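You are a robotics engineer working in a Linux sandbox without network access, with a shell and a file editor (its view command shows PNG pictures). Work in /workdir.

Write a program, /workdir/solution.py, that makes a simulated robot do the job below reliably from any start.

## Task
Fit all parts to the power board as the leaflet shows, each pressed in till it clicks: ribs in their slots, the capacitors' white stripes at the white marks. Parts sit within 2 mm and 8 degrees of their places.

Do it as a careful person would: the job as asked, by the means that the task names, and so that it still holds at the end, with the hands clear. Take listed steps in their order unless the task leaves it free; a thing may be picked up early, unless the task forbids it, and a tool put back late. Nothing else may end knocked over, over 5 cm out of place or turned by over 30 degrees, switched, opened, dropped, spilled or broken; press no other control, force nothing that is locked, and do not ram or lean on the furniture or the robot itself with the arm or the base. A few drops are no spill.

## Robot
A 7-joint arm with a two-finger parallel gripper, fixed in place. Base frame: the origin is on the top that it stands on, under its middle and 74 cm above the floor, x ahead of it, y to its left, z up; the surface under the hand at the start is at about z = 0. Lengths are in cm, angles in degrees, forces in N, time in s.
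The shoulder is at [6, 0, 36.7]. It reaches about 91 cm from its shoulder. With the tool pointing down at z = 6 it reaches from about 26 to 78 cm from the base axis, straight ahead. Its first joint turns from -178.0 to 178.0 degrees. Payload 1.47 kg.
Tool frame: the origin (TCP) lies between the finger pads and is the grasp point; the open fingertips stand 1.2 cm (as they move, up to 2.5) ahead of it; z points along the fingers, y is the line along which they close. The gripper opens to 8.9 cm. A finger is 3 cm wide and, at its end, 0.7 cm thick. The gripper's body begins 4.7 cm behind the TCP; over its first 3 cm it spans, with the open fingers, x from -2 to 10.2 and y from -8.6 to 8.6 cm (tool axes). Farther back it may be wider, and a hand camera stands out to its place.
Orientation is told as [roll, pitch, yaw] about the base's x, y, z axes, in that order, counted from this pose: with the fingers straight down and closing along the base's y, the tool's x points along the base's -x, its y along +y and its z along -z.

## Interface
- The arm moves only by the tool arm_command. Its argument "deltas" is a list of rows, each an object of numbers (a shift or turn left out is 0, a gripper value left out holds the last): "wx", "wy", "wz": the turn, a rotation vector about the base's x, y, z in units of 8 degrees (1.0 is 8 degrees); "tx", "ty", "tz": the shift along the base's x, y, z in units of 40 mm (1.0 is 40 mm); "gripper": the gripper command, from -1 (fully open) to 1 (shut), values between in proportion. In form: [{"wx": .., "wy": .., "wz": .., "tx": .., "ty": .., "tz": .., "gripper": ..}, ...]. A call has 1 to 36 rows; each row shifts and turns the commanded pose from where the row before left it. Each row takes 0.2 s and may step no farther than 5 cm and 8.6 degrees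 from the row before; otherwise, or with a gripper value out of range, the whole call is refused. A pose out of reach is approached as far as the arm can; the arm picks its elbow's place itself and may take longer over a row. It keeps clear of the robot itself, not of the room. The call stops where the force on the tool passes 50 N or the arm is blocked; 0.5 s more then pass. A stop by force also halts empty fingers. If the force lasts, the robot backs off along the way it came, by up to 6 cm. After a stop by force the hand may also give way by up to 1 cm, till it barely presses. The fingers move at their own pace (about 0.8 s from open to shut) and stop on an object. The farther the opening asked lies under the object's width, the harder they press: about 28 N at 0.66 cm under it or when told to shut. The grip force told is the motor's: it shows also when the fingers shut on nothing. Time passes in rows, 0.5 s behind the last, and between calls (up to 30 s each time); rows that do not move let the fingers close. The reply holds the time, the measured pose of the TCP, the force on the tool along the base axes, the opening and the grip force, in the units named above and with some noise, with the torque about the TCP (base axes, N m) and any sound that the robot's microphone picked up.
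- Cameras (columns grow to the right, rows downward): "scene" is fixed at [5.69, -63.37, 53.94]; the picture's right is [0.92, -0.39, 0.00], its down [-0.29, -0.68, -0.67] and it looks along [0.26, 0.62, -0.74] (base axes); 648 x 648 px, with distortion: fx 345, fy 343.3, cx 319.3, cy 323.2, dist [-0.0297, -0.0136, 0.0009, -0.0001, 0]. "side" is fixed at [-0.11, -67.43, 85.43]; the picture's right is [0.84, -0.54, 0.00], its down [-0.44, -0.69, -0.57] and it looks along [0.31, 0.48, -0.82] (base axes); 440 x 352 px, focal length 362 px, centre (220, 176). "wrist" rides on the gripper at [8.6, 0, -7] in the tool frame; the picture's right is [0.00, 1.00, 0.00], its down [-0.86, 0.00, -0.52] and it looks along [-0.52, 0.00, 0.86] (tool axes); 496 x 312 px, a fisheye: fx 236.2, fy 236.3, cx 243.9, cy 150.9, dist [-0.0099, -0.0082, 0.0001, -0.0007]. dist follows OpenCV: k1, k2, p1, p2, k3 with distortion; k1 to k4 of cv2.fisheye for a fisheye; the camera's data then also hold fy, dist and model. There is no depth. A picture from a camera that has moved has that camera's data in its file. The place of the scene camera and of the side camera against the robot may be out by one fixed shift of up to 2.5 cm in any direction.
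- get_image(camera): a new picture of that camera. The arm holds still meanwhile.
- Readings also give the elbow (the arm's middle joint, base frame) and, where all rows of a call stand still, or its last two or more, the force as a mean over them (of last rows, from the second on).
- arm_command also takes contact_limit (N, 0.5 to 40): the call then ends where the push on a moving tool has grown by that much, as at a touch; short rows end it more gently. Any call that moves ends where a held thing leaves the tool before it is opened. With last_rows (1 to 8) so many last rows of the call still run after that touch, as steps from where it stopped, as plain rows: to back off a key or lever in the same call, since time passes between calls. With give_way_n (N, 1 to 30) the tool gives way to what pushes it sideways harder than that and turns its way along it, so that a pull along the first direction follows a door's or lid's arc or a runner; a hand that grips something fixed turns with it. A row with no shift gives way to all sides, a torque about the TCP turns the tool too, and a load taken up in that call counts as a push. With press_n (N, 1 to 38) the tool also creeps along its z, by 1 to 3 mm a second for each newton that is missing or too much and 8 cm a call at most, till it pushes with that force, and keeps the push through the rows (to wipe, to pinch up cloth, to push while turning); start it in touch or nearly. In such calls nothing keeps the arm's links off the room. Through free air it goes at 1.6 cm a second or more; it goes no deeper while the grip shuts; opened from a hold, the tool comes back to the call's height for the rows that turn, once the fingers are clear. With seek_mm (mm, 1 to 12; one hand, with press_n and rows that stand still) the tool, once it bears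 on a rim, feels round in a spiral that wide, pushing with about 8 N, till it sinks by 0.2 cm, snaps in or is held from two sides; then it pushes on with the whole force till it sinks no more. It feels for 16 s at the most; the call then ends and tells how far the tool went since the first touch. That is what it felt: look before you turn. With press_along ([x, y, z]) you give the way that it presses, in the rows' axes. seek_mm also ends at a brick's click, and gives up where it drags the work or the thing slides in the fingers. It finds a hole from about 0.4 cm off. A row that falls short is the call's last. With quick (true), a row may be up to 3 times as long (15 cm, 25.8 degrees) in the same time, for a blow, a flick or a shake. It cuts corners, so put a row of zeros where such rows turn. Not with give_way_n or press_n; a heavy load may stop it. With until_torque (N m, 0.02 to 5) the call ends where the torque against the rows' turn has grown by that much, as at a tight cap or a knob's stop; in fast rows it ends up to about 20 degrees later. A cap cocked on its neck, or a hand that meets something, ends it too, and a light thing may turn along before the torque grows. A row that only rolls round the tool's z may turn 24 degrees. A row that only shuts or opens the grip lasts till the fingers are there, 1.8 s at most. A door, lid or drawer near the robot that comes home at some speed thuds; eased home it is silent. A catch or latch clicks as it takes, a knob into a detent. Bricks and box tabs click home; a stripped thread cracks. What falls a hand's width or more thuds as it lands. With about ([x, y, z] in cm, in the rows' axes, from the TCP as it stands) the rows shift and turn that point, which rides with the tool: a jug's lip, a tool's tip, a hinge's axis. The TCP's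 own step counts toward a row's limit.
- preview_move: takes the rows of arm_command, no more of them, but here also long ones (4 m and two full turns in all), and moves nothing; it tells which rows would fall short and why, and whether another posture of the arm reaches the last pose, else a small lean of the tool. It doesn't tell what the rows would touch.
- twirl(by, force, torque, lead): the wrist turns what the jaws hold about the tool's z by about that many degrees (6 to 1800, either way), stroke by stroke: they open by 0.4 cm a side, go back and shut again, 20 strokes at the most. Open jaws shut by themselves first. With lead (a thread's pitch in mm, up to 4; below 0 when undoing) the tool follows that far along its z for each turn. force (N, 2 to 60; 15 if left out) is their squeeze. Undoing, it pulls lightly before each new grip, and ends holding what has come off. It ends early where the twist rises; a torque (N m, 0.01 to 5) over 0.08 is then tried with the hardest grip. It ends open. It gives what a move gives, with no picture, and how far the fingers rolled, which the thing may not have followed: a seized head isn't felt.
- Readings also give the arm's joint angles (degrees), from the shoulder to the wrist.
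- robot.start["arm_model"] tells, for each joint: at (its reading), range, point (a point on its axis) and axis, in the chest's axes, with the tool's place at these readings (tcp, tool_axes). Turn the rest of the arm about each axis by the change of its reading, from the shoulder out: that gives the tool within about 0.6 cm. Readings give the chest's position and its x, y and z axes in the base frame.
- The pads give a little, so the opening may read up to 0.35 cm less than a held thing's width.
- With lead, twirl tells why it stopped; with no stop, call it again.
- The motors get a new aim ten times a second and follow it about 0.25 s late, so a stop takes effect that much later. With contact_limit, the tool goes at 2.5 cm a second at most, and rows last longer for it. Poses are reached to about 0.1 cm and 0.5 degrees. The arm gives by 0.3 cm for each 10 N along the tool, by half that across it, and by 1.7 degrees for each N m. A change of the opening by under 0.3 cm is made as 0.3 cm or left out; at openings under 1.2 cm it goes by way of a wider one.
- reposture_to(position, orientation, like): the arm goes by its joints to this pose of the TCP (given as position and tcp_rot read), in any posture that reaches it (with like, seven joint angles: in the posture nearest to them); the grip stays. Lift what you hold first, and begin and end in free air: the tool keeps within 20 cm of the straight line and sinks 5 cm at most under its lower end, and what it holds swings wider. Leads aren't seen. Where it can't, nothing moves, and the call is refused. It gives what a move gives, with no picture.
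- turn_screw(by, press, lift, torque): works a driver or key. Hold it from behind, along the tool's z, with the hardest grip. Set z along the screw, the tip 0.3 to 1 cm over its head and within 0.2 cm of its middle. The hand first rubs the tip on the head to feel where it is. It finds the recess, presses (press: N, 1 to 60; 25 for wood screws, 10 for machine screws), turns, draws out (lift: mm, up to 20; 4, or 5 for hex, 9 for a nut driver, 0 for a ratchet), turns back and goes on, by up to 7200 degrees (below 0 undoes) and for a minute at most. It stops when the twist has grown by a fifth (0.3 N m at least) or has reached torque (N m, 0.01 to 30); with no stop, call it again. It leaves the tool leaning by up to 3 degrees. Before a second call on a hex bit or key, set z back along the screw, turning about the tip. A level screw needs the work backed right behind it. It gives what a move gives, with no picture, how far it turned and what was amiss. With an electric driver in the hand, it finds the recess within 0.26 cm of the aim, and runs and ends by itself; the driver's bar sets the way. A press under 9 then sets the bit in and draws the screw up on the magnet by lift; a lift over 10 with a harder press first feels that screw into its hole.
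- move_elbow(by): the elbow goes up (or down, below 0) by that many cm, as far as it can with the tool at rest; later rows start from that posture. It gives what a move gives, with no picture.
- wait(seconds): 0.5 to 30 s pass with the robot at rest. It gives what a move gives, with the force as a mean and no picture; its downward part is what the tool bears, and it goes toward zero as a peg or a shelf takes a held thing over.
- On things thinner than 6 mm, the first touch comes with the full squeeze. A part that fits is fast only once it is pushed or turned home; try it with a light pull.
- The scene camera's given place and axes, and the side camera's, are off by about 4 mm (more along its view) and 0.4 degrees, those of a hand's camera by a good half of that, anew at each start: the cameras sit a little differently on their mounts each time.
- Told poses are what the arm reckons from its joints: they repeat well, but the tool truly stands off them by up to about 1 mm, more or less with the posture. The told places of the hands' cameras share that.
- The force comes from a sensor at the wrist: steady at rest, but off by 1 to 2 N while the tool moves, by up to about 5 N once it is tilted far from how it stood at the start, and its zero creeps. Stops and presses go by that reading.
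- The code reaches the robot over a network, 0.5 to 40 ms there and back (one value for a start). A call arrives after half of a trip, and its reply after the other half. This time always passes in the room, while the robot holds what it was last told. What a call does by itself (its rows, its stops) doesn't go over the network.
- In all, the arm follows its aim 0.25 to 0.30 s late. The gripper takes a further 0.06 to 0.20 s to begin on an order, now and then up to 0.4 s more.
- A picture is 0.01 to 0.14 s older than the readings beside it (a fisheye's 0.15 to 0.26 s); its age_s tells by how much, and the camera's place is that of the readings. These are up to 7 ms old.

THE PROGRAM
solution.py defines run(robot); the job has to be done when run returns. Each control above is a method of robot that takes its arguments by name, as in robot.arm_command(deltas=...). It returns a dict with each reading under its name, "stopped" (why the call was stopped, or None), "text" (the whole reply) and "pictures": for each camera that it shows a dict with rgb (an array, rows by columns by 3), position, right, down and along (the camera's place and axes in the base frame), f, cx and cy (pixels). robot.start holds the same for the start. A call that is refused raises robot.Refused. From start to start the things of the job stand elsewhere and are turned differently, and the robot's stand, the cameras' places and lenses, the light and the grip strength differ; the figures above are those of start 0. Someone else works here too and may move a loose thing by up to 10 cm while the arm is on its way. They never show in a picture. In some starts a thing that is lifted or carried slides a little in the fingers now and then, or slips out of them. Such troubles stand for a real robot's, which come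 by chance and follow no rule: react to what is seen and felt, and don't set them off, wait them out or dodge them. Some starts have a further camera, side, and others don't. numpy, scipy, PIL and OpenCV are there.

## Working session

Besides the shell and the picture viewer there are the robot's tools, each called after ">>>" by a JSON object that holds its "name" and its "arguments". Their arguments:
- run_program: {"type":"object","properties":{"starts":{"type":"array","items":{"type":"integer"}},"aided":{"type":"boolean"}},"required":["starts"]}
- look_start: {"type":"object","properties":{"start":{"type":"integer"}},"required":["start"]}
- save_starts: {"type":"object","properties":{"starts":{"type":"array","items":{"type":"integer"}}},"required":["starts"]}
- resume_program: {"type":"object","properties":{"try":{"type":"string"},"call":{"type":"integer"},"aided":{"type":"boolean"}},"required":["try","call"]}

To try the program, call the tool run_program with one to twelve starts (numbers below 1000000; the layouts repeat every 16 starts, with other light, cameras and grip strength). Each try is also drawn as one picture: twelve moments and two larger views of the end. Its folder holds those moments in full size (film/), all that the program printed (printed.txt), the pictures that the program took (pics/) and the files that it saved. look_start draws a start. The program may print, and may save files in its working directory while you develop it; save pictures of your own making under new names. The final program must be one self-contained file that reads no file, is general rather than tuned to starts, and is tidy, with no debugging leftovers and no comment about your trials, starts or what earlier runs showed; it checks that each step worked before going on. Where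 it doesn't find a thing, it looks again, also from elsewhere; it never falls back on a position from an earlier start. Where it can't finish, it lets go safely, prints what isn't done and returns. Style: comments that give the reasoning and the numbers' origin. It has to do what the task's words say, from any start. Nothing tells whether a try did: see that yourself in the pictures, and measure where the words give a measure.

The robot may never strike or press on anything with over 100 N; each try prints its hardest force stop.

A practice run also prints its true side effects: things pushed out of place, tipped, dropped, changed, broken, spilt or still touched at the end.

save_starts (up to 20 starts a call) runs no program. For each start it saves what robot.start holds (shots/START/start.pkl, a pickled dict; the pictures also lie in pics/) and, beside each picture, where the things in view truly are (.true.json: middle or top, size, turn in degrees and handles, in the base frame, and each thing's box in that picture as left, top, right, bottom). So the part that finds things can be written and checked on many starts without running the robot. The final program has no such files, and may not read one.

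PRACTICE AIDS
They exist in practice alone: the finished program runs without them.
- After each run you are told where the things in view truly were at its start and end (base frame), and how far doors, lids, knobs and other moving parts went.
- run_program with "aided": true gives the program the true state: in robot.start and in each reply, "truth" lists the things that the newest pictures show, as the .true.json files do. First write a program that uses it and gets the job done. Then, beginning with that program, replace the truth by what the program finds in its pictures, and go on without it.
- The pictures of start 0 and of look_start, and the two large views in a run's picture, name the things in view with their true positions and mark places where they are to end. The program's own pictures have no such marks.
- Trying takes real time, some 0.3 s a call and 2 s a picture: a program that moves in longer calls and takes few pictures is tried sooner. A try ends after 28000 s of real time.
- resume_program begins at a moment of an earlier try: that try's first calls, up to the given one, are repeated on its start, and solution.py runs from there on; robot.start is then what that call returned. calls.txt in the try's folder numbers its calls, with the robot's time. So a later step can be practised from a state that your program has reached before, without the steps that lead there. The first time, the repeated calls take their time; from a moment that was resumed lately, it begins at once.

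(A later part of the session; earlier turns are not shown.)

>>> {"name": "run_program", "arguments": {"starts": [16,17,18,19,21,22,24,25,26,27,28,29], "aided": true}}

```text
start 16: the program ran to its end; ended at 1751 s after 1003 calls; force stops 0; side effects: none; picture: runs/033_start16/film.png
truly, at the start (base frame, cm): capacitor middle [31.8, 11.7, 1.5], turned 72.0 degrees; capacitor middle [45.6, -7.7, 1.5], turned 94.0 degrees; capacitor middle [39.0, -9.4, 3.4], turned -15.0 degrees; capacitor middle [41.2, 4.7, 1.5], turned 167.0 degrees; ring choke middle [53.8, 0.9, 0.9], turned -88.0 degrees; relay middle [12.4, -24.4, 1.3], turned -110.0 degrees; relay middle [27.9, -13.9, 1.8], turned -102.0 degrees; control card middle [26.6, -59.8, 3.2], turned -120.0 degrees; driver card middle [29.8, -54.3, 3.2], turned -120.0 degrees; orange fuse middle [26.0, -52.0, 2.6], turned -120.0 degrees; orange fuse middle [19.3, -55.6, 2.6], turned -120.0 degrees; yellow fuse middle [22.8, -57.6, 2.6], turned -120.0 degrees; orange fuse middle [22.6, -50.0, 2.6], turned -120.0 degrees; short terminal block middle [44.1, -38.3, 1.1], turned 140.0 degrees; long terminal block middle [16.8, -32.1, 0.8], turned 107.0 degrees; power board leaflet middle [58.2, -29.0, 13.3], turned -90.0 degrees
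truly, at the end (base frame, cm): capacitor middle [31.8, 11.7, 1.5], turned 72.0 degrees; capacitor middle [45.6, -7.7, 1.5], turned 94.0 degrees; capacitor middle [38.5, -6.5, 3.5], turned -11.0 degrees; capacitor middle [41.3, 5.2, 1.5], turned 76.0 degrees; ring choke middle [53.8, 0.9, 0.9], turned -88.0 degrees; relay middle [12.4, -24.4, 1.3], turned -110.0 degrees; relay middle [7.4, -45.8, 1.4], turned 158.0 degrees; control card middle [33.1, -11.9, 0.9], turned -122.0 degrees; driver card middle [34.0, -37.0, 4.7], turned -90.0 degrees; orange fuse middle [28.2, -19.8, 4.2], turned 90.0 degrees; orange fuse middle [28.2, -24.6, 4.1], turned -90.0 degrees; yellow fuse middle [30.9, -24.6, 4.1], turned -90.0 degrees; orange fuse middle [30.9, -19.8, 4.1], turned 90.0 degrees; short terminal block middle [44.1, -38.3, 1.1], turned 140.0 degrees; long terminal block middle [16.8, -32.1, 0.8], turned 107.0 degrees; power board leaflet middle [59.4, -29.2, 13.3], turned -87.0 degrees
END fitted 5 troubles 22 sim 1751 real 2502

start 17: the program ran to its end; ended at 1519 s after 755 calls; force stops 0; side effects: none; picture: runs/033_start17/film.png
truly, at the start (base frame, cm): capacitor middle [54.4, -17.1, 1.5], turned -5.0 degrees; capacitor middle [48.6, 0.7, 1.5], turned -70.0 degrees; capacitor middle [42.7, -18.3, 1.5], turned 123.0 degrees; capacitor middle [46.9, 5.3, 1.5], turned 160.0 degrees; ring choke middle [30.1, 5.1, 1.4], turned -157.0 degrees; relay middle [23.6, -5.3, 1.3], turned -45.0 degrees; relay middle [56.5, -6.0, 1.3], turned 100.0 degrees; control card middle [12.1, -47.9, 3.2], turned -112.0 degrees; driver card middle [14.6, -42.0, 3.2], turned -112.0 degrees; orange fuse middle [10.5, -40.3, 2.6], turned -112.0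 degrees; orange fuse middle [4.3, -44.7, 2.6], turned -112.0 degrees; yellow fuse middle [8.0, -46.2, 2.6], turned -112.0 degrees; orange fuse middle [6.8, -38.8, 2.6], turned -112.0 degrees; short terminal block middle [10.9, -15.2, 0.8], turned 11.0 degrees; long terminal block middle [27.6, -34.6, 1.1], turned -131.0 degrees; kitting block middle [38.8, -2.1, 1.3], turned -136.0 degrees
truly, at the end (base frame, cm): capacitor middle [54.4, -17.1, 1.5], turned -5.0 degrees; capacitor middle [48.6, 0.7, 1.5], turned -70.0 degrees; capacitor middle [42.7, -18.3, 1.5], turned 123.0 degrees; capacitor middle [46.9, 5.3, 1.5], turned 160.0 degrees; ring choke middle [30.1, 5.1, 1.4], turned -157.0 degrees; relay middle [23.6, -5.3, 1.3], turned -45.0 degrees; relay middle [56.5, -6.0, 1.3], turned 100.0 degrees; control card middle [23.7, -24.3, 4.8], turned -135.0 degrees; driver card middle [19.1, -29.0, 4.7], turned -135.0 degrees; orange fuse middle [29.1, -14.6, 4.1], turned -135.0 degrees; orange fuse middle [27.1, -12.7, 4.2], turned 45.0 degrees; yellow fuse middle [25.7, -18.0, 4.1], turned 45.0 degrees; orange fuse middle [16.6, -20.0, 1.5], turned -135.0 degrees; short terminal block middle [10.9, -15.2, 0.8], turned 11.0 degrees; long terminal block middle [27.6, -34.6, 1.1], turned -131.0 degrees; power board leaflet middle [41.8, -40.4, 13.3], turned -135.0 degrees
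END fitted 5 troubles 14 sim 1519 real 2704

start 18: the program ran to its end; ended at 2046 s after 1149 calls; force stops 0; side effects: none; picture: runs/033_start18/film.png
truly, at the start (base frame, cm): capacitor middle [65.6, -43.0, 1.5], turned 20.0 degrees; capacitor middle [48.6, -51.8, 1.5], turned -178.0 degrees; capacitor middle [48.6, -47.0, 1.5], turned -125.0 degrees; capacitor middle [54.2, -17.5, 1.5], turned 87.0 degrees; ring choke middle [63.4, -51.9, 0.9], turned -81.0 degrees; relay middle [36.1, -24.6, 1.6], turned 81.0 degrees; relay middle [35.5, -15.0, 1.3], turned -170.0 degrees; control card middle [-1.1, -30.2, 3.2], turned 153.0 degrees; driver card middle [4.7, -33.1, 3.2], turned 153.0 degrees; orange fuse middle [6.7, -29.2, 2.6], turned 153.0 degrees; orange fuse middle [2.8, -22.7, 2.6], turned 153.0 degrees; yellow fuse middle [0.9, -26.3, 2.6], turned 153.0 degrees; orange fuse middle [8.5, -25.6, 2.6], turned 153.0 degrees; short terminal block middle [-3.4, -24.9, 1.3], turned -99.0 degrees; long terminal block middle [22.2, -18.5, 0.8], turned -92.0 degrees; kitting block middle [54.8, -32.8, 1.3], turned 180.0 degrees
truly, at the end (base frame, cm): capacitor middle [65.6, -43.0, 1.5], turned 20.0 degrees; capacitor middle [48.6, -51.8, 1.5], turned -178.0 degrees; capacitor middle [48.6, -47.0, 1.5], turned -125.0 degrees; capacitor middle [54.2, -17.5, 1.5], turned 87.0 degrees; ring choke middle [63.4, -51.9, 0.9], turned -81.0 degrees; relay middle [36.1, -24.6, 1.6], turned 81.0 degrees; relay middle [35.5, -15.0, 1.3], turned -170.0 degrees; control card middle [29.6, -34.0, 4.7], turned -180.0 degrees; driver card middle [23.0, -34.0, 4.7], turned 180.0 degrees; orange fuse middle [40.2, -28.2, 4.1], turned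 0.0 degrees; orange fuse middle [35.4, -28.2, 4.1], turned 0.0 degrees; yellow fuse middle [35.4, -30.9, 4.1], turned -180.0 degrees; orange fuse middle [40.2, -30.9, 4.1], turned -180.0 degrees; short terminal block middle [-3.4, -24.9, 1.3], turned -99.0 degrees; long terminal block middle [22.2, -18.5, 0.8], turned -92.0 degrees; power board leaflet middle [20.8, -53.9, 13.3], turned 172.0 degrees
END fitted 6 troubles 19 sim 2046 real 2449

start 19: the program ran to its end; ended at 1934 s after 1010 calls; force stops 0; side effects: none; picture: runs/033_start19/film.png
truly, at the start (base frame, cm): capacitor middle [30.6, 76.3, 1.5], turned 61.0 degrees; capacitor middle [50.3, 67.6, 1.5], turned -11.0 degrees; capacitor middle [39.7, 62.9, 1.5], turned 93.0 degrees; capacitor middle [19.5, 65.7, 3.4], turned -94.0 degrees; ring choke middle [44.8, 51.5, 0.9], turned -22.0 degrees; relay middle [22.0, 57.6, 3.0], turned 40.0 degrees; relay middle [24.3, 47.6, 1.6], turned 153.0 degrees; control card middle [32.0, 13.7, 3.2], turned -90.0 degrees; driver card middle [32.0, 20.1, 3.2], turned -90.0 degrees; orange fuse middle [27.6, 20.1, 2.6], turned -90.0 degrees; orange fuse middle [23.6, 13.7, 2.6], turned -90.0 degrees; yellow fuse middle [27.6, 13.7, 2.6], turned -90.0 degrees; orange fuse middle [23.6, 20.1, 2.6], turned -90.0 degrees; short terminal block middle [18.3, 29.2, 0.8], turned -63.0 degrees; long terminal block middle [21.3, 37.6, 0.8], turned -114.0 degrees; power board leaflet middle [58.2, 41.0, 13.3], turned -90.0 degrees
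truly, at the end (base frame, cm): capacitor middle [30.6, 76.3, 1.5], turned 61.0 degrees; capacitor middle [50.3, 67.6, 1.5], turned -11.0 degrees; capacitor middle [39.7, 62.9, 1.5], turned 93.0 degrees; capacitor middle [19.5, 65.7, 3.4], turned -94.0 degrees; ring choke middle [44.8, 51.5, 0.9], turned -22.0 degrees; relay middle [22.0, 57.6, 3.0], turned 40.0 degrees; relay middle [24.3, 47.6, 1.6], turned 153.0 degrees; control card middle [34.0, 39.6, 4.7], turned -89.0 degrees; driver card middle [34.0, 33.0, 4.7], turned -90.0 degrees; orange fuse middle [25.7, 24.9, 0.4], turned -73.0 degrees; orange fuse middle [17.3, 2.7, 0.4], turned -85.0 degrees; yellow fuse middle [30.9, 45.4, 4.2], turned 90.0 degrees; orange fuse middle [30.9, 50.2, 4.1], turned -90.0 degrees; short terminal block middle [18.3, 29.2, 0.8], turned -63.0 degrees; long terminal block middle [21.3, 37.6, 0.8], turned -114.0 degrees; power board leaflet middle [58.2, 41.0, 13.3], turned -90.0 degrees
END fitted 4 troubles 35 sim 1934 real 2659

start 21: the program ran to its end; ended at 1303 s after 710 calls; force stops 0; side effects: none; picture: runs/033_start21/film.png
truly, at the start (base frame, cm): capacitor middle [80.5, 29.2, 1.5], turned -56.0 degrees; capacitor middle [73.6, 24.8, 1.5], turned 71.0 degrees; capacitor middle [60.3, 22.7, 3.4], turned -58.0 degrees; capacitor middle [71.5, 38.6, 1.5], turned 6.0 degrees; ring choke middle [55.3, 17.4, 1.2], turned 57.0 degrees; relay middle [32.0, 10.7, 1.3], turned 101.0 degrees; relay middle [38.9, 25.5, 1.3], turned 171.0 degrees; control card middle [29.4, -18.4, 3.2], turned -126.0 degrees; driver card middle [33.2, -13.2, 3.2], turned -126.0 degrees; orange fuse middle [29.5, -10.6, 2.6], turned -126.0 degrees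; orange fuse middle [22.6, -13.5, 2.6], turned -126.0 degrees; yellow fuse middle [25.8, -15.8, 2.6], turned -126.0 degrees; orange fuse middle [26.3, -8.3, 2.6], turned -126.0 degrees; short terminal block middle [29.1, 15.9, 0.8], turned -26.0 degrees; long terminal block middle [26.6, 1.0, 0.8], turned -8.0 degrees; kitting block middle [58.6, 30.0, 1.3], turned -133.0 degrees
truly, at the end (base frame, cm): capacitor middle [80.5, 29.2, 1.5], turned -56.0 degrees; capacitor middle [73.6, 24.8, 1.5], turned 71.0 degrees; capacitor middle [60.3, 22.7, 3.4], turned -58.0 degrees; capacitor middle [71.5, 38.6, 1.5], turned 6.0 degrees; ring choke middle [55.3, 17.4, 1.2], turned 57.0 degrees; relay middle [32.0, 10.7, 1.3], turned 101.0 degrees; relay middle [38.9, 25.5, 1.3], turned 171.0 degrees; control card middle [45.0, 3.9, 4.7], turned -135.0 degrees; driver card middle [40.3, -0.7, 4.7], turned -135.0 degrees; orange fuse middle [48.4, 15.5, 4.2], turned 45.0 degrees; orange fuse middle [45.0, 12.1, 4.1], turned 45.0 degrees; yellow fuse middle [46.9, 10.3, 4.2], turned -135.0 degrees; orange fuse middle [50.3, 13.6, 4.1], turned 45.0 degrees; short terminal block middle [29.1, 15.9, 0.8], turned -26.0 degrees; long terminal block middle [26.6, 1.0, 0.8], turned -8.0 degrees; power board leaflet middle [59.3, -12.2, 13.3], turned -130.0 degrees
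END fitted 6 troubles 4 sim 1303 real 1980

start 22: the program ran to its end; ended at 1659 s after 812 calls; force stops 0; side effects: none; picture: runs/033_start22/film.png
truly, at the start (base frame, cm): capacitor middle [71.7, -44.4, 1.5], turned 17.0 degrees; capacitor middle [66.1, -50.9, 1.5], turned -19.0 degrees; capacitor middle [53.4, -45.5, 1.5], turned -71.0 degrees; capacitor middle [76.5, -32.4, 1.5], turned -45.0 degrees; ring choke middle [54.4, -22.7, 1.5], turned -147.0 degrees; relay middle [65.9, -21.7, 1.6], turned 12.0 degrees; relay middle [44.5, -20.7, 1.3], turned -83.0 degrees; control card middle [10.8, -30.5, 3.2], turned -153.0 degrees; driver card middle [16.5, -27.7, 3.2], turned -153.0 degrees; orange fuse middle [14.5, -23.7, 2.6], turned -153.0 degrees; orange fuse middle [7.0, -23.0, 2.6], turned -153.0 degrees; yellow fuse middle [8.8, -26.6, 2.6], turned -153.0 degrees; orange fuse middle [12.7, -20.1, 2.6], turned -153.0 degrees; short terminal block middle [17.1, -31.3, 1.4], turned 79.0 degrees; long terminal block middle [4.2, -56.7, 0.8], turned -5.0 degrees; kitting block middle [59.8, -32.8, 1.3], turned -180.0 degrees
truly, at the end (base frame, cm): capacitor middle [71.7, -44.4, 1.5], turned 17.0 degrees; capacitor middle [66.1, -50.9, 1.5], turned -19.0 degrees; capacitor middle [53.4, -45.5, 1.5], turned -71.0 degrees; capacitor middle [76.5, -32.4, 1.5], turned -45.0 degrees; ring choke middle [54.4, -22.7, 1.5], turned -147.0 degrees; relay middle [65.9, -21.7, 1.6], turned 12.0 degrees; relay middle [44.5, -20.7, 1.3], turned -83.0 degrees; control card middle [34.6, -34.0, 4.7], turned 180.0 degrees; driver card middle [28.0, -34.0, 4.7], turned 180.0 degrees; orange fuse middle [40.4, -28.2, 4.2],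 turned 180.0 degrees; orange fuse middle [45.2, -30.9, 4.2], turned -180.0 degrees; yellow fuse middle [40.4, -30.9, 4.1], turned 0.0 degrees; orange fuse middle [45.2, -28.2, 4.1], turned 180.0 degrees; short terminal block middle [17.4, -32.1, 1.2], turned 97.0 degrees; long terminal block middle [4.2, -56.7, 0.8], turned -5.0 degrees; power board leaflet middle [37.2, -57.1, 13.3], turned -180.0 degrees
END fitted 6 troubles 10 sim 1658 real 2812

start 24: the program ran to its end; ended at 1113 s after 641 calls; force stops 0; side effects: none; picture: runs/033_start24/film.png
truly, at the start (base frame, cm): capacitor middle [73.6, 19.1, 1.5], turned -173.0 degrees; capacitor middle [81.2, 6.5, 1.5], turned 100.0 degrees; capacitor middle [65.9, -1.2, 1.5], turned -46.0 degrees; capacitor middle [65.6, 29.0, 1.5], turned -23.0 degrees; ring choke middle [32.3, 2.5, 0.9], turned 99.0 degrees; relay middle [42.8, 12.9, 1.3], turned -24.0 degrees; relay middle [39.2, 26.1, 1.3], turned -140.0 degrees; control card middle [25.7, -20.3, 3.2], turned -132.0 degrees; driver card middle [30.0, -15.6, 3.2], turned -132.0 degrees; orange fuse middle [26.7, -12.6, 2.6], turned -132.0 degrees; orange fuse middle [19.4, -14.7, 2.6], turned -132.0 degrees; yellow fuse middle [22.4, -17.4, 2.6], turned -132.0 degrees; orange fuse middle [23.7, -9.9, 2.6], turned -132.0 degrees; short terminal block middle [36.6, -21.9, 0.8], turned -141.0 degrees; long terminal block middle [58.2, -6.1, 0.8], turned -25.0 degrees; kitting block middle [61.9, 15.5, 1.3], turned -135.0 degrees
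truly, at the end (base frame, cm): capacitor middle [73.6, 19.1, 1.5], turned -173.0 degrees; capacitor middle [81.2, 6.5, 1.5], turned 100.0 degrees; capacitor middle [65.9, -1.2, 1.5], turned -46.0 degrees; capacitor middle [65.6, 29.0, 1.5], turned -23.0 degrees; ring choke middle [32.3, 2.5, 0.9], turned 99.0 degrees; relay middle [42.8, 12.9, 1.3], turned -24.0 degrees; relay middle [39.2, 26.1, 1.3], turned -140.0 degrees; control card middle [45.0, -3.1, 4.7], turned -135.0 degrees; driver card middle [40.3, -7.8, 4.7], turned -135.0 degrees; orange fuse middle [48.3, 8.5, 4.1], turned -135.0 degrees; orange fuse middle [45.0, 5.1, 4.1], turned -135.0 degrees; yellow fuse middle [46.9, 3.2, 4.1], turned -135.0 degrees; orange fuse middle [50.3, 6.6, 4.2], turned -135.0 degrees; short terminal block middle [36.6, -21.9, 0.8], turned -141.0 degrees; long terminal block middle [58.2, -6.1, 0.8], turned -25.0 degrees; power board leaflet middle [62.0, -20.5, 13.3], turned -135.0 degrees
END fitted 6 troubles 4 sim 1114 real 1689

start 25: the program ran to its end; ended at 1217 s after 698 calls; force stops 0; side effects: none; picture: runs/033_start25/film.png
truly, at the start (base frame, cm): capacitor middle [32.1, 66.6, 1.5], turned 57.0 degrees; capacitor middle [39.0, 54.8, 3.4], turned -145.0 degrees; capacitor middle [35.0, 46.2, 1.5], turned -90.0 degrees; capacitor middle [25.4, 69.7, 1.5], turned -100.0 degrees; ring choke middle [22.3, 28.9, 0.9], turned 89.0 degrees; relay middle [12.8, 57.0, 1.3], turned -53.0 degrees; relay middle [19.4, 39.2, 1.3], turned -68.0 degrees; control card middle [37.6, 4.7, 3.2], turned -97.0 degrees; driver card middle [38.4, 11.0, 3.2], turned -97.0 degrees; orange fuse middle [34.0, 11.6, 2.6], turned -97.0 degrees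; orange fuse middle [29.2, 5.7, 2.6], turned -97.0 degrees; yellow fuse middle [33.2, 5.2, 2.6], turned -97.0 degrees; orange fuse middle [30.0, 12.1, 2.6], turned -97.0 degrees; short terminal block middle [22.5, 19.5, 0.8], turned -173.0 degrees; long terminal block middle [41.2, -5.6, 0.8], turned -28.0 degrees; power board leaflet middle [55.2, 30.3, 13.3], turned -86.0 degrees
truly, at the end (base frame, cm): capacitor middle [32.1, 66.6, 1.5], turned 57.0 degrees; capacitor middle [39.1, 55.2, 3.5], turned -136.0 degrees; capacitor middle [35.0, 46.2, 1.5], turned -90.0 degrees; capacitor middle [25.4, 69.7, 1.5], turned -100.0 degrees; ring choke middle [22.3, 28.9, 0.9], turned 89.0 degrees; relay middle [12.8, 57.0, 1.3], turned -53.0 degrees; relay middle [19.4, 39.2, 1.3], turned -68.0 degrees; control card middle [34.0, 29.6, 4.7], turned -90.0 degrees; driver card middle [34.0, 23.0, 4.7], turned -90.0 degrees; orange fuse middle [28.2, 40.2, 4.2], turned -90.0 degrees; orange fuse middle [30.9, 40.2, 4.1], turned 90.0 degrees; yellow fuse middle [30.9, 35.4, 4.1], turned -90.0 degrees; orange fuse middle [28.2, 35.4, 4.1], turned 91.0 degrees; short terminal block middle [22.5, 19.5, 0.8], turned -173.0 degrees; long terminal block middle [41.2, -5.6, 0.8], turned -28.0 degrees; power board leaflet middle [55.2, 30.3, 13.3], turned -86.0 degrees
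END fitted 6 troubles 11 sim 1217 real 1829

start 26: the program ran to its end; ended at 2006 s after 1127 calls; force stops 0; side effects: none; picture: runs/033_start26/film.png
truly, at the start (base frame, cm): capacitor middle [81.7, 16.4, 1.5], turned 94.0 degrees; capacitor middle [72.7, 17.6, 1.9], turned -6.0 degrees; capacitor middle [70.7, 13.7, 1.5], turned 19.0 degrees; capacitor middle [79.4, 35.3, 1.5], turned -138.0 degrees; ring choke middle [58.6, 20.7, 1.7], turned 24.0 degrees; relay middle [44.7, 32.4, 1.3], turned 83.0 degrees; relay middle [46.5, 23.3, 1.3], turned -166.0 degrees; control card middle [30.0, -10.8, 3.2], turned -128.0 degrees; driver card middle [33.9, -5.7, 3.2], turned -128.0 degrees; orange fuse middle [30.4, -3.0, 2.6], turned -128.0 degrees; orange fuse middle [23.3, -5.6, 2.6], turned -128.0 degrees; yellow fuse middle [26.5, -8.1, 2.6], turned -128.0 degrees; orange fuse middle [27.2, -0.5, 2.6], turned -128.0 degrees; short terminal block middle [38.1, 19.1, 0.8], turned 29.0 degrees; long terminal block middle [33.3, 6.3, 1.1], turned 122.0 degrees; power board leaflet middle [66.6, -8.6, 13.3], turned -135.0 degrees
truly, at the end (base frame, cm): capacitor middle [81.7, 16.4, 1.5], turned 94.0 degrees; capacitor middle [72.7, 17.6, 1.9], turned -6.0 degrees; capacitor middle [70.7, 13.7, 1.5], turned 19.0 degrees; capacitor middle [79.4, 35.3, 1.5], turned -138.0 degrees; ring choke middle [58.7, 20.7, 1.7], turned 24.0 degrees; relay middle [44.7, 32.4, 1.3], turned 83.0 degrees; relay middle [46.5, 23.3, 1.3], turned -166.0 degrees; control card middle [48.5, 7.5, 4.8], turned -135.0 degrees; driver card middle [43.8, 2.8, 4.7], turned -135.0 degrees; orange fuse middle [41.6, 42.9, 0.4], turned -135.0 degrees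; orange fuse middle [51.9, 19.1, 4.1], turned 45.0 degrees; yellow fuse middle [34.1, 36.6, 0.4], turned 90.0 degrees; orange fuse middle [53.8, 17.2, 4.1], turned 45.0 degrees; short terminal block middle [38.1, 19.1, 0.8], turned 29.0 degrees; long terminal block middle [40.1, 27.0, 0.8], turned -180.0 degrees; kitting block middle [65.5, 26.1, 1.3], turned -135.0 degrees
CRASH
END fitted 4 troubles 4 sim 2006 real 2597

start 27: the program ran to its end; ended at 1258 s after 786 calls; force stops 1, the hardest at 50 N; side effects: none; picture: runs/033_start27/film.png
truly, at the start (base frame, cm): capacitor middle [76.4, -37.1, 1.5], turned -64.0 degrees; capacitor middle [63.2, -27.4, 3.4], turned 134.0 degrees; capacitor middle [58.6, -44.6, 1.5], turned -178.0 degrees; capacitor middle [75.1, -23.4, 1.5], turned -10.0 degrees; ring choke middle [65.8, -40.1, 0.9], turned 166.0 degrees; relay middle [50.3, -19.1, 1.3], turned -158.0 degrees; relay middle [47.7, -44.2, 1.6], turned -124.0 degrees; control card middle [11.4, -26.6, 3.2], turned 164.0 degrees; driver card middle [17.5, -28.4, 3.2], turned 164.0 degrees; orange fuse middle [18.7, -24.1, 2.6], turned 164.0 degrees; orange fuse middle [13.7, -18.5, 2.6], turned 164.0 degrees; yellow fuse middle [12.6, -22.4, 2.6], turned 164.0 degrees; orange fuse middle [19.9, -20.3, 2.6], turned 164.0 degrees; short terminal block middle [43.7, -15.7, 0.8], turned -162.0 degrees; long terminal block middle [29.6, -11.5, 0.8], turned 23.0 degrees; kitting block middle [16.3, -21.3, 1.4], turned 164.0 degrees
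truly, at the end (base frame, cm): capacitor middle [76.4, -37.1, 1.5], turned -64.0 degrees; capacitor middle [63.2, -27.4, 3.4], turned 134.0 degrees; capacitor middle [58.6, -44.6, 1.5], turned -178.0 degrees; capacitor middle [75.1, -23.4, 1.5], turned -10.0 degrees; ring choke middle [65.8, -40.1, 0.9], turned 166.0 degrees; relay middle [50.3, -19.1, 1.3], turned -158.0 degrees; relay middle [47.7, -44.2, 1.6], turned -124.0 degrees; control card middle [39.6, -34.0, 4.7], turned 180.0 degrees; driver card middle [33.0, -34.0, 4.7], turned 180.0 degrees; orange fuse middle [50.2, -30.9, 4.1], turned -180.0 degrees; orange fuse middle [50.2, -28.2, 4.1], turned 0.0 degrees; yellow fuse middle [45.4, -30.9, 4.2], turned 180.0 degrees; orange fuse middle [45.4, -28.2, 4.1], turned 0.0 degrees; short terminal block middle [43.7, -15.7, 0.8], turned -162.0 degrees; long terminal block middle [29.6, -11.5, 0.8], turned 23.0 degrees; power board leaflet middle [41.0, -58.2, 13.3], turned -180.0 degrees
END fitted 6 troubles 11 sim 1258 real 1801

start 28: the program ran to its end; ended at 947 s after 575 calls; force stops 0; side effects: none; picture: runs/033_start28/film.png
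truly, at the start (base frame, cm): capacitor middle [15.1, 56.3, 1.5], turned 73.0 degrees; capacitor middle [23.6, 45.2, 1.5], turned 41.0 degrees; capacitor middle [22.8, 37.6, 2.1], turned 49.0 degrees; capacitor middle [14.1, 30.2, 3.4], turned -20.0 degrees; ring choke middle [25.8, 14.8, 0.9], turned -171.0 degrees; relay middle [34.4, 21.2, 1.3], turned -179.0 degrees; relay middle [23.9, 31.2, 1.7], turned -21.0 degrees; control card middle [64.6, 32.5, 3.2], turned 4.0 degrees; driver card middle [58.2, 32.1, 3.2], turned 4.0 degrees; orange fuse middle [58.5, 27.6, 2.6], turned 4.0 degrees; orange fuse middle [65.2, 24.1, 2.6], turned 4.0 degrees; yellow fuse middle [64.9, 28.1, 2.6], turned 4.0 degrees; orange fuse middle [58.8, 23.6, 2.6], turned 4.0 degrees; short terminal block middle [57.0, 15.6, 1.4], turned 175.0 degrees; long terminal block middle [72.8, 27.0, 0.8], turned 105.0 degrees; kitting block middle [15.2, 32.8, 1.3], turned 0.0 degrees
truly, at the end (base frame, cm): capacitor middle [15.1, 56.3, 1.5], turned 73.0 degrees; capacitor middle [23.6, 45.2, 1.5], turned 41.0 degrees; capacitor middle [22.8, 37.6, 2.1], turned 49.0 degrees; capacitor middle [14.1, 30.2, 3.4], turned -20.0 degrees; ring choke middle [25.8, 14.8, 0.9], turned -171.0 degrees; relay middle [34.4, 21.2, 1.3], turned -179.0 degrees; relay middle [23.9, 31.2, 1.7], turned -21.0 degrees; control card middle [40.4, 34.0, 4.7], turned 0.0 degrees; driver card middle [47.0, 34.0, 4.7], turned 0.0 degrees; orange fuse middle [29.8, 28.2, 4.1], turned 179.0 degrees; orange fuse middle [29.8, 30.9, 4.1], turned 0.0 degrees; yellow fuse middle [34.6, 30.9, 4.2], turned 180.0 degrees; orange fuse middle [34.6, 28.2, 4.1], turned 0.0 degrees; short terminal block middle [57.0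, 15.4, 1.4], turned 177.0 degrees; long terminal block middle [72.8, 27.0, 0.8], turned 105.0 degrees; power board leaflet middle [46.4, 55.0, 13.3], turned 2.0 degrees
END fitted 6 troubles 6 sim 946 real 1474

start 29: the program ran to its end; ended at 1538 s after 881 calls; force stops 0; side effects: none; picture: runs/033_start29/film.png
truly, at the start (base frame, cm): capacitor middle [61.0, -32.1, 3.4], turned -162.0 degrees; capacitor middle [63.0, -44.3, 1.5], turned -101.0 degrees; capacitor middle [50.8, -39.5, 1.5], turned -132.0 degrees; capacitor middle [61.3, -25.9, 3.4], turned 148.0 degrees; ring choke middle [71.0, -36.3, 0.9], turned -88.0 degrees; relay middle [71.6, -9.0, 1.3], turned 11.0 degrees; relay middle [76.4, -16.0, 1.3], turned 108.0 degrees; control card middle [5.2, -36.4, 3.2], turned -175.0 degrees; driver card middle [11.6, -35.9, 3.2], turned -175.0 degrees; orange fuse middle [11.2, -31.5, 2.6], turned -175.0 degrees; orange fuse middle [4.5, -28.0, 2.6], turned -175.0 degrees; yellow fuse middle [4.8, -32.0, 2.6], turned -175.0 degrees; orange fuse middle [10.8, -27.5, 2.6], turned -175.0 degrees; short terminal block middle [32.0, -14.5, 0.8], turned 42.0 degrees; long terminal block middle [16.1, -7.9, 0.8], turned -103.0 degrees; kitting block middle [57.1, -25.7, 1.3], turned 178.0 degrees
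truly, at the end (base frame, cm): capacitor middle [61.0, -32.1, 3.4], turned -162.0 degrees; capacitor middle [63.0, -44.3, 1.5], turned -101.0 degrees; capacitor middle [50.8, -39.5, 1.5], turned -132.0 degrees; capacitor middle [61.3, -25.9, 3.4], turned 148.0 degrees; ring choke middle [71.0, -36.3, 0.9], turned -88.0 degrees; relay middle [71.6, -9.0, 1.3], turned 11.0 degrees; relay middle [76.4, -16.0, 1.3], turned 108.0 degrees; control card middle [34.6, -29.0, 4.7], turned 180.0 degrees; driver card middle [28.0, -29.0, 4.7], turned 180.0 degrees; orange fuse middle [40.4, -23.2, 4.2], turned 0.0 degrees; orange fuse middle [45.2, -23.2, 4.1], turned -180.0 degrees; yellow fuse middle [40.4, -25.9, 4.1], turned 0.0 degrees; orange fuse middle [45.2, -25.9, 4.1], turned 0.0 degrees; short terminal block middle [32.0, -14.5, 0.8], turned 42.0 degrees; long terminal block middle [16.1, -7.9, 0.8], turned -103.0 degrees; power board leaflet middle [36.0, -53.2, 13.3], turned 180.0 degrees
END fitted 6 troubles 6 sim 1538 real 2147
```

```bash
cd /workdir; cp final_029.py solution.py
cat > dev/short.sh <<'E'
#!/bin/bash
# short.sh run [from] [to]: the gist of a log
awk -v a=${2:-0} -v b=${3:-99999} '$1>=a && $1<=b' /workdir/runs/$1/log.txt | grep "TAKE\|!!\|CHAOS\|SLIDE\|STOP\|SOCKET" | grep -v "on purpose" | sed 's/TAKE //; s/orange fuse/OF/g; s/yellow fuse/YF/g; s/control card/CC/g; s/driver card/DC/g; s/ terminal block//g; s/capacitor/cap/g; s/cost /c/; s/ lean / /; s/  */ /g; s/\. / /g; s/\.\]/]/g; s/\[ /[/g' | cut -c1-110
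E
chmod +x dev/short.sh; dev/short.sh 033_start16 0 1150; echo; dev/short.sh 033_start17 600
```

```text
 89 SOCKET 7 CC real 255
 89 CC at [27 -60 3] c1.2 w 0.2 mg 0.60 0->0 board FINAL
 123 CHAOS DROP CC [26.32 -52.59 11.15]
 161 CC at [32 -51 3] c18.7 w 4.6 mg 0.10 40->30 table[39 -9] lying
 241 SLIDE [40.57 -15.54 6.88][-160 0.8 70.1] [44.47 -4.82 6.88] 0
 310 SLIDE [40.45 -13.89 4.93][180 0 -80] [39.69 -9.55 4.93] 0
 368 SLIDE [40.23 -13.2 3.05][172.1 -18.4 -178.7] [36.63 -13.2 3.05] 0
 421 SLIDE [39.39 -13.26 3.11][171.7 -18.3 -178.7] [34.99 -13.26 3.11] 0
 524 !! CC: the fingers can't get at it
 524 CC at [33 -12 1] c19.3 w 1.2 mg 0.10 8->0 table[33 -1] lying
 549 !! CC: the grip is 0.00 wide, not 1.20
 566 CC at [33 -12 1] c17.3 w 1.2 mg 0.40 5->0 table[33 -1] lying
 589 !! CC: the grip is 0.00 wide, not 1.20
 609 CC at [33 -12 1] c19.3 w 1.2 mg 0.40 5->0 table[33 -1] lying
 630 !! CC: the grip is 0.00 wide, not 1.20
 655 CC at [33 -12 1] c19.9 w 1.2 mg 0.25 5->0 table[33 -1] lying
 680 !! CC: the grip is 0.00 wide, not 1.20
 699 CC at [33 -12 1] c21.2 w 1.2 mg 0.40 5->0 table[33 -1] lying
 728 !! CC: the grip is 0.00 wide, not 1.20
 746 CC at [33 -12 1] c21.8 w 1.2 mg 0.25 5->0 table[33 -1] lying
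 767 !! CC: the grip is 0.00 wide, not 1.20
 790 CC at [33 -12 1] c23.2 w 1.2 mg 0.40 4->0 table[33 -1] lying
 807 !! CC: the grip is 0.00 wide, not 1.20
 824 CC at [33 -12 1] c23.9 w 1.2 mg 0.25 4->0 table[33 -1] lying
 840 !! CC: the grip is 0.00 wide, not 1.20
 860 CC at [33 -12 1] c25.3 w 1.2 mg 0.40 4->0 table[33 -1] lying
 874 !! CC: the grip is 0.00 wide, not 1.20
 896 relay at [28 -14 2] c14.3 w 2.4 mg 0.40 37->30 table[8 -46] lying
 942 CC at [33 -12 1] c16.3 w 4.6 mg 0.25 9->0 table[33 -1] lying
 956 !! CC: the grip is 3.52 wide, not 4.60
1001 !! CC: the fingers can't get at it
1001 CC at [33 -12 1] c26.0 w 1.2 mg 0.25 8->0 table[33 -1] lying
1020 !! CC: the grip is 0.00 wide, not 1.20
1068 !! CC: the fingers can't get at it
1068 CC at [33 -12 1] c25.7 w 1.2 mg 0.25 8->0 table[33 -1] lying
1085 !! CC: the grip is 0.00 wide, not 1.20
1103 CC at [33 -12 1] c23.8 w 1.2 mg 0.25 8->0 table[33 -1] lying
1121 !! CC: the grip is 0.00 wide, not 1.20

 658 DC at [-9 -30 0] c13.0 w 4.4 mg 0.25 15->15 table[46 -4] lying
 701 DC at [46 -3 3] c10.4 w 5.1 mg 0.60 49->45 table[50 -10] up
 731 DC at [50 -10 2] c2.8 w 0.2 mg 0.60 0->0 board FINAL
 767 SOCKET 9 YF real 2007
 767 YF at [8 -46 3] c2.8 w 0.8 mg 0.60 0->0 board FINAL
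 783 CHAOS DROP YF [10.28 -47.18 7.8 ]
 841 YF at [10 -47 2] c10.4 w 2.9 mg 0.25 20->45 the cards up
 876 !! YF: the block isn't where it was
 939 YF at [26 -18 5] c4.6 w 0.8 mg 0.60 2->0 board FINAL
 977 SOCKET 10 OF real 2199
 977 OF at [5 -44 2] c2.9 w 0.8 mg 0.60 0->0 board FINAL
 996 CHAOS DROP OF [4.14 -41.26 9.04]
1060 OF at [11 -40 3] c2.9 w 0.8 mg 0.60 0->0 board FINAL
1119 SOCKET 11 OF real 2358
1119 OF at [7 -38 3] c4.4 w 0.8 mg 0.60 0->0 board FINAL
1142 CHAOS DROP OF [12.95 -27.61 8.2 ]
1163 OF at [6 -40 2] c9.7 w 0.8 mg 0.40 48->45 the cards up
1204 !! OF: the way it sits in the fingers leaves them no room
1247 OF at [11 -40 3] c3.7 w 0.8 mg 0.60 6->0 board FINAL
1287 SOCKET 12 OF real 2494
1287 SLIDE [8.86 -25.45 3.76][180 0 40] [11.62 -23.13 3.76] 0
1359 !! OF: the fingers can't get at it
1384 !! OF: the fingers can't get at it
1412 !! OF: the fingers can't get at it
1412 SLIDE [11.61 -23.04 3.51][180 0 -50] [14.36 -20.73 3.51] 0
1488 !! OF: the fingers can't get at it
1488 !! GIVEN UP the OF can't be fitted
1519 !! All parts are fitted.
```

```bash
cd /workdir; dev/short.sh 033_start19 500; echo; dev/short.sh 033_start26 400 | head -40
```

```text
 517 !! CC: the fingers can't get at it
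 517 SLIDE [34.87 4.95 3.08][165.4 13.8 -31.8] [38.47 11.19 3.08] 0
 550 SLIDE [32.61 6.58 2.73][180 0 120] [38.84 10.18 2.73] 0
 593 SLIDE [40.58 15.99 2.73][180 0 20] [43.05 9.23 2.73] 0
 627 SLIDE [45.16 1.47 2.73][180 0 10] [43.91 8.56 2.73] 0
 661 SLIDE [44.53 3.74 2.73][180 0 20] [42.07 10.5 2.73] 0
 693 SLIDE [39.72 14.08 2.73][180 0 20] [42.18 7.31 2.73] 0
 746 !! CC: the fingers can't get at it
 746 SLIDE [38.4 5.35 2.73][180 0 70] [45.17 2.88 2.73] 0
 789 SLIDE [47.73 3.21 3.18][180 -45 -56.2] [39.43 11.87 3.38] 8.88
 815 !! No view from there: no free way
 815 !! No view from there: no free way
 815 !! No view from there: no free way
 815 !! No view from there: no free way
 815 !! No view from there: no free way
 815 !! No view from there: no free way
 815 !! No close look: can't get a view
 815 !! No view from there: no free way
 815 !! No view from there: no free way
 983 CC at [46 7 0] c11.5 w 5.1 mg 0.40 1->0 table[29 61] lying
1035 CC at [29 61 3] c8.5 w 5.1 mg 0.40 49->45 table[12 46] up
1067 CC at [12 46 2] c1.2 w 5.1 mg 0.60 0->0 board FINAL
1098 SOCKET 8 DC real 1967
1111 DC at [32 20 3] c2.7 w 0.2 mg 0.60 0->0 board FINAL
1154 SOCKET 9 YF real 2007
1169 YF at [27 14 3] c2.8 w 0.8 mg 0.60 0->0 board FINAL
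1184 CHAOS DROP YF [30.99 20.46 7.54]
1207 YF at [31 20 3] c2.4 w 0.8 mg 0.60 1->0 board FINAL
1253 SOCKET 10 OF real 2100
1253 OF at [27 20 3] c2.6 w 0.8 mg 0.60 0->0 board FINAL
1273 CHAOS DROP OF [25.72 24.72 7.86]
1304 OF at [23 20 3] c3.0 w 0.8 mg 0.60 6->0 board FINAL
1304 !! OF: no free way
1325 !! No view from there: no free way
1325 !! No view from there: no free way
1325 !! No view from there: no free way
1325 !! No view from there: no free way
1346 OF at [23 20 3] c2.7 w 0.8 mg 0.60 0->0 board FINAL
1389 SOCKET 11 OF real 2203
1389 OF at [23 14 3] c4.8 w 0.8 mg 0.60 15->15 board FINAL
1403 CHAOS DROP OF [22.4 11.47 7.39]
1424 OF at [27 25 1] c15.4 w 3.4 mg 0.25 17->0 table[12 45] lying
1447 !! OF: the grip is 2.36 wide, not 3.40
1458 OF at [27 25 1] c16.0 w 3.4 mg 0.25 16->0 table[12 45] lying
1476 !! OF: the grip is 2.20 wide, not 3.40
1494 OF at [26 25 0] c15.4 w 2.2 mg 0.40 15->15 table[12 45] lying
1511 !! OF: the grip is 1.08 wide, not 2.20
1535 OF at [26 25 1] c17.4 w 2.2 mg 0.25 15->15 table[12 45] lying
1560 !! OF: the grip is 1.12 wide, not 2.20
1582 OF at [26 25 0] c18.7 w 2.2 mg 0.25 15->15 table[12 45] lying
1602 !! OF: the grip is 1.08 wide, not 2.20
1644 !! OF: the fingers can't get at it
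1682 !! OF: the fingers can't get at it
1736 !! OF: the fingers can't get at it
1779 !! OF: the fingers can't get at it
1779 !! GIVEN UP the OF can't be fitted
1785 SOCKET 12 OF real 2533
1812 !! OF: the fingers can't get at it
1842 !! OF: the fingers can't get at it
1874 !! OF: the fingers can't get at it
1911 !! OF: the fingers can't get at it
1911 !! GIVEN UP the OF can't be fitted
1934 !! All parts are fitted.

 412 SOCKET 9 YF real 842
 412 YF at [26 -8 3] c4.8 w 0.8 mg 0.60 15->15 board FINAL
 432 CHAOS DROP YF [34.59 0.03 8.31]
 506 YF at [32 2 1] c16.7 w 2.9 mg 0.10 28->15 table[34 36] lying
 552 SLIDE [37.37 33.67 2.73][180 0 50] [31.86 38.3 2.73] 0
 583 YF at [31 40 0] c10.5 w 2.9 mg 0.40 0->0 table[34 36] lying
 606 SLIDE [37.37 33.67 2.73][180 0 50] [31.86 38.3 2.73] 0
 634 YF at [30 40 0] c10.5 w 2.9 mg 0.40 0->0 table[34 36] lying
 658 SLIDE [37.37 33.67 2.73][180 0 50] [31.86 38.3 2.73] 0
 687 YF at [30 40 0] c10.5 w 2.9 mg 0.40 0->0 table[34 36] lying
 712 SLIDE [37.37 33.67 2.73][180 0 50] [31.86 38.3 2.73] 0
 740 YF at [30 40 0] c10.5 w 2.9 mg 0.40 0->0 table[34 36] lying
 764 SLIDE [37.37 33.67 2.73][180 0 50] [31.86 38.3 2.73] 0
 793 YF at [30 40 0] c10.5 w 2.9 mg 0.40 0->0 table[34 36] lying
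 816 SLIDE [37.37 33.67 2.73][180 0 50] [31.86 38.3 2.73] 0
 845 YF at [30 40 0] c10.5 w 2.9 mg 0.40 0->0 table[34 36] lying
 869 SLIDE [37.37 33.67 2.73][180 0 50] [31.86 38.3 2.73] 0
 898 YF at [30 40 0] c10.5 w 2.9 mg 0.40 0->0 table[34 36] lying
 922 SLIDE [37.37 33.67 2.73][180 0 50] [31.86 38.3 2.73] 0
 950 YF at [30 40 0] c10.5 w 2.9 mg 0.40 0->0 table[34 36] lying
 975 SLIDE [37.37 33.67 2.73][180 0 50] [31.86 38.3 2.73] 0
1003 YF at [30 40 0] c10.5 w 2.9 mg 0.40 0->0 table[34 36] lying
1027 SLIDE [37.37 33.67 2.73][180 0 50] [31.86 38.3 2.73] 0
1056 YF at [30 40 0] c10.5 w 2.9 mg 0.40 0->0 table[34 36] lying
1080 SLIDE [37.37 33.67 2.73][180 0 50] [31.86 38.3 2.73] 0
1109 YF at [30 41 0] c10.5 w 2.9 mg 0.40 0->0 table[34 36] lying
1133 SLIDE [37.37 33.67 2.73][180 0 50] [31.86 38.3 2.73] 0
1161 YF at [30 40 0] c10.5 w 2.9 mg 0.40 0->0 table[34 36] lying
1185 SLIDE [37.37 33.67 2.73][180 0 50] [31.86 38.3 2.73] 0
1214 YF at [30 40 0] c10.5 w 2.9 mg 0.40 0->0 table[34 36] lying
1236 SLIDE [37.37 33.67 2.73][180 0 50] [31.86 38.3 2.73] 0
1265 YF at [30 41 0] c10.5 w 2.9 mg 0.40 0->0 table[34 36] lying
1288 SLIDE [37.37 33.67 2.73][180 0 50] [31.86 38.3 2.73] 0
1317 YF at [30 40 0] c10.5 w 2.9 mg 0.40 0->0 table[34 36] lying
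1341 SLIDE [37.37 33.67 2.73][180 0 50] [31.86 38.3 2.73] 0
1369 YF at [31 41 0] c10.5 w 2.9 mg 0.40 0->0 table[34 36] lying
1391 SLIDE [37.37 33.67 2.73][180 0 50] [31.86 38.3 2.73] 0
1419 YF at [30 41 0] c10.5 w 2.9 mg 0.40 0->0 table[34 36] lying
1443 SLIDE [37.37 33.67 2.73][180 0 50] [31.86 38.3 2.73] 0
1472 YF at [30 40 0] c10.5 w 2.9 mg 0.40 0->0 table[34 36] lying
```

```bash
cd /workdir; for s in 18 22 25 27; do echo "== $s"; dev/short.sh 033_start$s | grep -v "SOCKET\|0->0 board FINAL" | uniq -f1 -c | sed 's/^ *1 //' | cut -c1-100; done
```

```text
== 18
 160 CHAOS DROP CC [18.64 -33.76 10.31]
 207 CC at [12 -29 1] c14.6 w 4.6 mg 0.40 3->15 table[59 -33] lying
 254 CC at [59 -33 3] c10.4 w 5.1 mg 0.25 4->0 table[59 -33] lying
 289 STOP the held thing left the tool; the commanded pose is now the measured one fill/set_down/ent
 289 !! CC: the held thing left the tool; the commanded pose is now the measured one
 302 CC at [59 -31 3] c8.6 w 5.1 mg 0.25 61->30 table[52 -5] up
 433 CHAOS DROP YF [14.26 -25.45 12.34]
 463 YF at [14 -27 0] c16.8 w 3.4 mg 0.40 0->0 table[52 -5] lying
 488 STOP stopped in row 1: the held thing left the tool; the commanded pose is now the measured one
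 490 !! YF: the grip is 2.27 wide, not 3.40
 515 YF at [14 -26 0] c16.9 w 3.4 mg 0.40 0->0 table[44 -18] lying
 533 !! YF: the grip is 2.32 wide, not 3.40
 562 YF at [14 -26 0] c17.3 w 2.2 mg 0.40 15->15 table[44 -18] lying
 577 !! YF: the grip is 1.11 wide, not 2.20
 617 YF at [14 -26 0] c18.8 w 3.4 mg 0.40 0->0 table[52 -5] lying
 636 !! YF: the grip is 2.35 wide, not 3.40
 656 YF at [14 -25 0] c18.9 w 3.4 mg 0.40 0->0 table[44 -18] lying
 674 STOP stopped in row 1: the held thing left the tool; the commanded pose is now the measured one
 675 !! YF: the grip is 2.40 wide, not 3.40
 711 YF at [15 -25 0] c17.2 w 2.2 mg 0.40 15->15 table[52 -5] lying
 730 !! YF: the grip is 1.11 wide, not 2.20
 758 YF at [15 -25 0] c19.1 w 2.2 mg 0.40 15->15 table[52 -5] lying
 782 !! YF: the grip is 1.16 wide, not 2.20
 810 YF at [15 -25 0] c19.3 w 3.4 mg 0.40 0->0 table[52 -4] lying
 829 !! YF: the grip is 2.35 wide, not 3.40
 847 YF at [15 -24 0] c19.4 w 3.4 mg 0.40 0->0 table[45 -10] lying
 864 !! YF: the grip is 2.35 wide, not 3.40
 906 YF at [15 -24 0] c17.7 w 2.2 mg 0.40 15->15 table[52 -4] lying
 922 STOP stopped in row 2: the held thing left the tool; the commanded pose is now the measured one
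 922 !! YF: stopped in row 2: the held thing left the tool; the commanded pose is now the measured o
 964 YF at [14 -24 1] c16.3 w 2.9 mg 0.25 28->15 table[45 -10] lying
1007 YF at [45 -10 0] c11.9 w 2.9 mg 0.40 45->45 the cards up
1022 !! YF: the grip is 1.81 wide, not 2.90
1037 YF at [45 -10 0] c10.7 w 2.9 mg 0.40 0->0 table[52 -5] lying
1086 YF at [52 -5 0] c12.5 w 2.9 mg 0.25 45->45 the cards up
1112 STOP the held thing left the tool; the commanded pose is now the measured one fill/set_down/ent
1112 !! YF: the held thing left the tool; the commanded pose is now the measured one
1176 YF at [12 -31 0] c14.2 w 2.9 mg 0.25 0->0 table[44 -18] lying
1219 YF at [45 -18 0] c10.7 w 2.9 mg 0.40 0->0 table[52 -5] lying
1258 YF at [52 -5 0] c17.4 w 2.9 mg 0.40 60->30 board up
1334 YF at [35 -31 5] c1.2 w 0.8 mg 0.60 1->0 board FINAL
1371 OF at [7 -29 3] c2.8 w 0.8 mg 0.60 8->0 board FINAL
1390 CHAOS DROP OF [22.12 -31.63 12.83]
1445 OF at [24 -31 4] c18.4 w 3.4 mg 0.25 52->15 table[44 -18] lying
      2 1506 !! No view from there: no free way
1530 OF at [9 -25 3] c2.8 w 0.8 mg 0.60 6->0 board FINAL
1620 CHAOS DROP OF [27.8 -26.11 9.98]
1658 OF at [45 -18 1] c9.5 w 0.8 mg 0.60 45->45 the cards up
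1720 OF at [7 -29 3] c3.2 w 0.8 mg 0.60 7->0 board FINAL
1924 OF at [22 -13 0] c12.2 w 2.9 mg 0.25 60->30 the cards up
2046 !! All parts are fitted.
== 22
 132 CHAOS DROP CC [16.97 -29.1 10.29]
 180 CC at [14 -29 4] c10.7 w 0.2 mg 0.60 47->15 table[9 -42] up
 336 DC at [-15 -30 3] c16.0 w 4.6 mg 0.60 31->60 table[64 -39] lying
 373 !! DC: it isn't where it was
 486 !! DC: the fingers can't get at it
 486 DC at [-15 -30 3] c11.0 w 0.2 mg 0.10 43->45 table[2 -40] up
 522 !! DC: it isn't where it was
 643 DC at [-15 -31 2] c7.9 w 5.1 mg 0.40 0->30 table[2 -40] up
 680 !! DC: it isn't where it was
 787 DC at [16 -27 2] c9.1 w 5.1 mg 0.40 26->45 table[50 -12] up
 886 CHAOS DROP YF [10.8 -28.43 7.8 ]
 930 YF at [11 -29 2] c15.2 w 2.9 mg 0.25 14->0 table[9 -42] lying
 976 YF at [9 -43 0] c12.2 w 2.9 mg 0.25 45->45 the cards up
1025 YF at [9 -27 3] c2.8 w 0.8 mg 0.60 16->0 board FINAL
1035 !! YF: it isn't where it was
1094 YF at [9 -27 3] c2.5 w 0.8 mg 0.60 18->0 board FINAL
1159 CHAOS DROP OF [13.89 -21.89 9.1 ]
1222 OF at [-14 -31 2] c16.5 w 3.4 mg 0.25 13->15 table[2 -40] lying
1239 !! OF: the grip is 2.64 wide, not 3.40
1355 OF at [14 -22 2] c12.1 w 2.9 mg 0.40 11->30 the cards up
1437 OF at [14 -24 3] c5.0 w 2.9 mg 0.40 6->0 board FINAL
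1456 CHAOS DROP OF [24.81 -26.28 8.25]
1479 OF at [12 -20 3] c5.3 w 0.8 mg 0.60 15->15 board FINAL
1544 OF at [25 -21 0] c11.8 w 2.9 mg 0.25 60->30 the cards up
1658 !! All parts are fitted.
== 25
 138 CHAOS DROP CC [36.31 16.9 7.92]
 158 YF at [33 5 3] c17.2 w 0.8 mg 0.60 45->45 table[1 46] lying
 173 !! CC: it isn't where it was
 291 CC at [35 9 3] c14.4 w 4.4 mg 0.25 35->15 table[33 59] lying
 356 CC at [33 59 3] c11.6 w 5.1 mg 0.25 9->15 table[39 55] lying
 405 !! CC: it has been wrenched round in the fingers
 410 !! Can't put it there: it has been wrenched round in the fingers
 427 CC at [39 56 6] c7.1 w 5.1 mg 0.60 41->30 table[12 46] up
 512 YF at [33 5 3] c2.9 w 0.8 mg 0.60 5->0 board FINAL
 526 CHAOS DROP YF [35.45 11.73 9.16]
 556 YF at [35 10 2] c15.5 w 0.8 mg 0.10 14->15 table[12 46] lying
 578 !! YF: the fingers met something
 650 YF at [35 10 2] c15.8 w 0.8 mg 0.10 16->15 table[12 46] lying
 666 !! YF: the fingers met something
 725 YF at [35 10 2] c16.3 w 0.1 mg 0.40 46->45 table[12 46] lying
 774 YF at [11 45 2] c10.9 w 0.8 mg 0.40 45->45 the cards up
 886 CHAOS DROP OF [27.51 16.35 8.1 ]
      3  906 !! No view from there: no free way
 998 OF at [34 12 3] c3.9 w 0.8 mg 0.60 16->0 board FINAL
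1056 OF at [24 26 2] c13.0 w 0.8 mg 0.40 30->30 table[12 46] lying
1103 OF at [11 46 1] c10.7 w 0.8 mg 0.40 45->45 the cards up
1217 !! All parts are fitted.
== 27
 124 CHAOS DROP CC [16.08 -27.16 10.53]
 145 CC at [14 -27 3] c8.0 w 0.2 mg 0.60 50->45 table[19 -40] up
 231 DC at [17 -29 3] c1.7 w 0.2 mg 0.60 15->0 board FINAL
 275 CHAOS DROP YF [17.71 -26.32 10.94]
 318 YF at [8 -31 0] c15.7 w 2.9 mg 0.10 0->0 table[19 -40] lying
 356 YF at [19 -39 0] c12.9 w 2.9 mg 0.25 45->45 the cards up
 494 CHAOS DROP OF [36.34 -25.24 7.38]
 567 CHAOS DROP OF [23.09 -24.31 8.18]
 591 OF at [14 -18 3] c5.1 w 0.8 mg 0.60 15->15 board FINAL
 663 OF at [32 -25 1] c16.4 w 2.2 mg 0.40 28->15 table[52 -6] lying
 678 !! OF: the grip is 1.08 wide, not 2.20
 695 OF at [31 -25 1] c17.3 w 2.2 mg 0.25 29->15 table[52 -6] lying
 724 !! OF: the grip is 1.15 wide, not 2.20
 740 OF at [31 -25 1] c20.6 w 2.2 mg 0.10 25->15 table[52 -6] lying
 754 !! OF: the grip is 1.12 wide, not 2.20
 772 SLIDE [34.97 -24.06 2.72][180 0 -90] [30.57 -24.06 2.72] 0
 850 OF at [31 -25 1] c18.2 w 2.2 mg 0.10 17->15 table[52 -6] lying
 867 STOP stopped in row 7: the held thing left the tool; the commanded pose is now the measured one
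 867 !! OF: stopped in row 7: the held thing left the tool; the commanded pose is now the measured o
 881 OF at [31 -25 1] c17.3 w 2.2 mg 0.25 22->15 table[52 -6] lying
 908 !! OF: the grip is 1.12 wide, not 2.20
 924 OF at [31 -25 1] c20.4 w 2.2 mg 0.10 23->15 table[52 -6] lying
 943 STOP stopped in row 1: the force on the tool passed its limit at 50 N (the readings are from af
 944 !! OF: the grip is 1.08 wide, not 2.20
 995 OF at [30 -24 0] c13.7 w 2.9 mg 0.40 9->15 table[52 -6] lying
1054 OF at [51 -7 0] c12.2 w 2.9 mg 0.25 45->45 the cards up
1071 !! OF: the grip is 1.80 wide, not 2.90
1092 OF at [52 -7 0] c10.5 w 2.9 mg 0.40 0->0 table[52 -6] lying
1146 OF at [52 -6 0] c11.6 w 2.9 mg 0.40 45->45 the cards up
1195 OF at [19 -24 3] c3.0 w 0.8 mg 0.60 14->0 board FINAL
1258 !! All parts are fitted.
```

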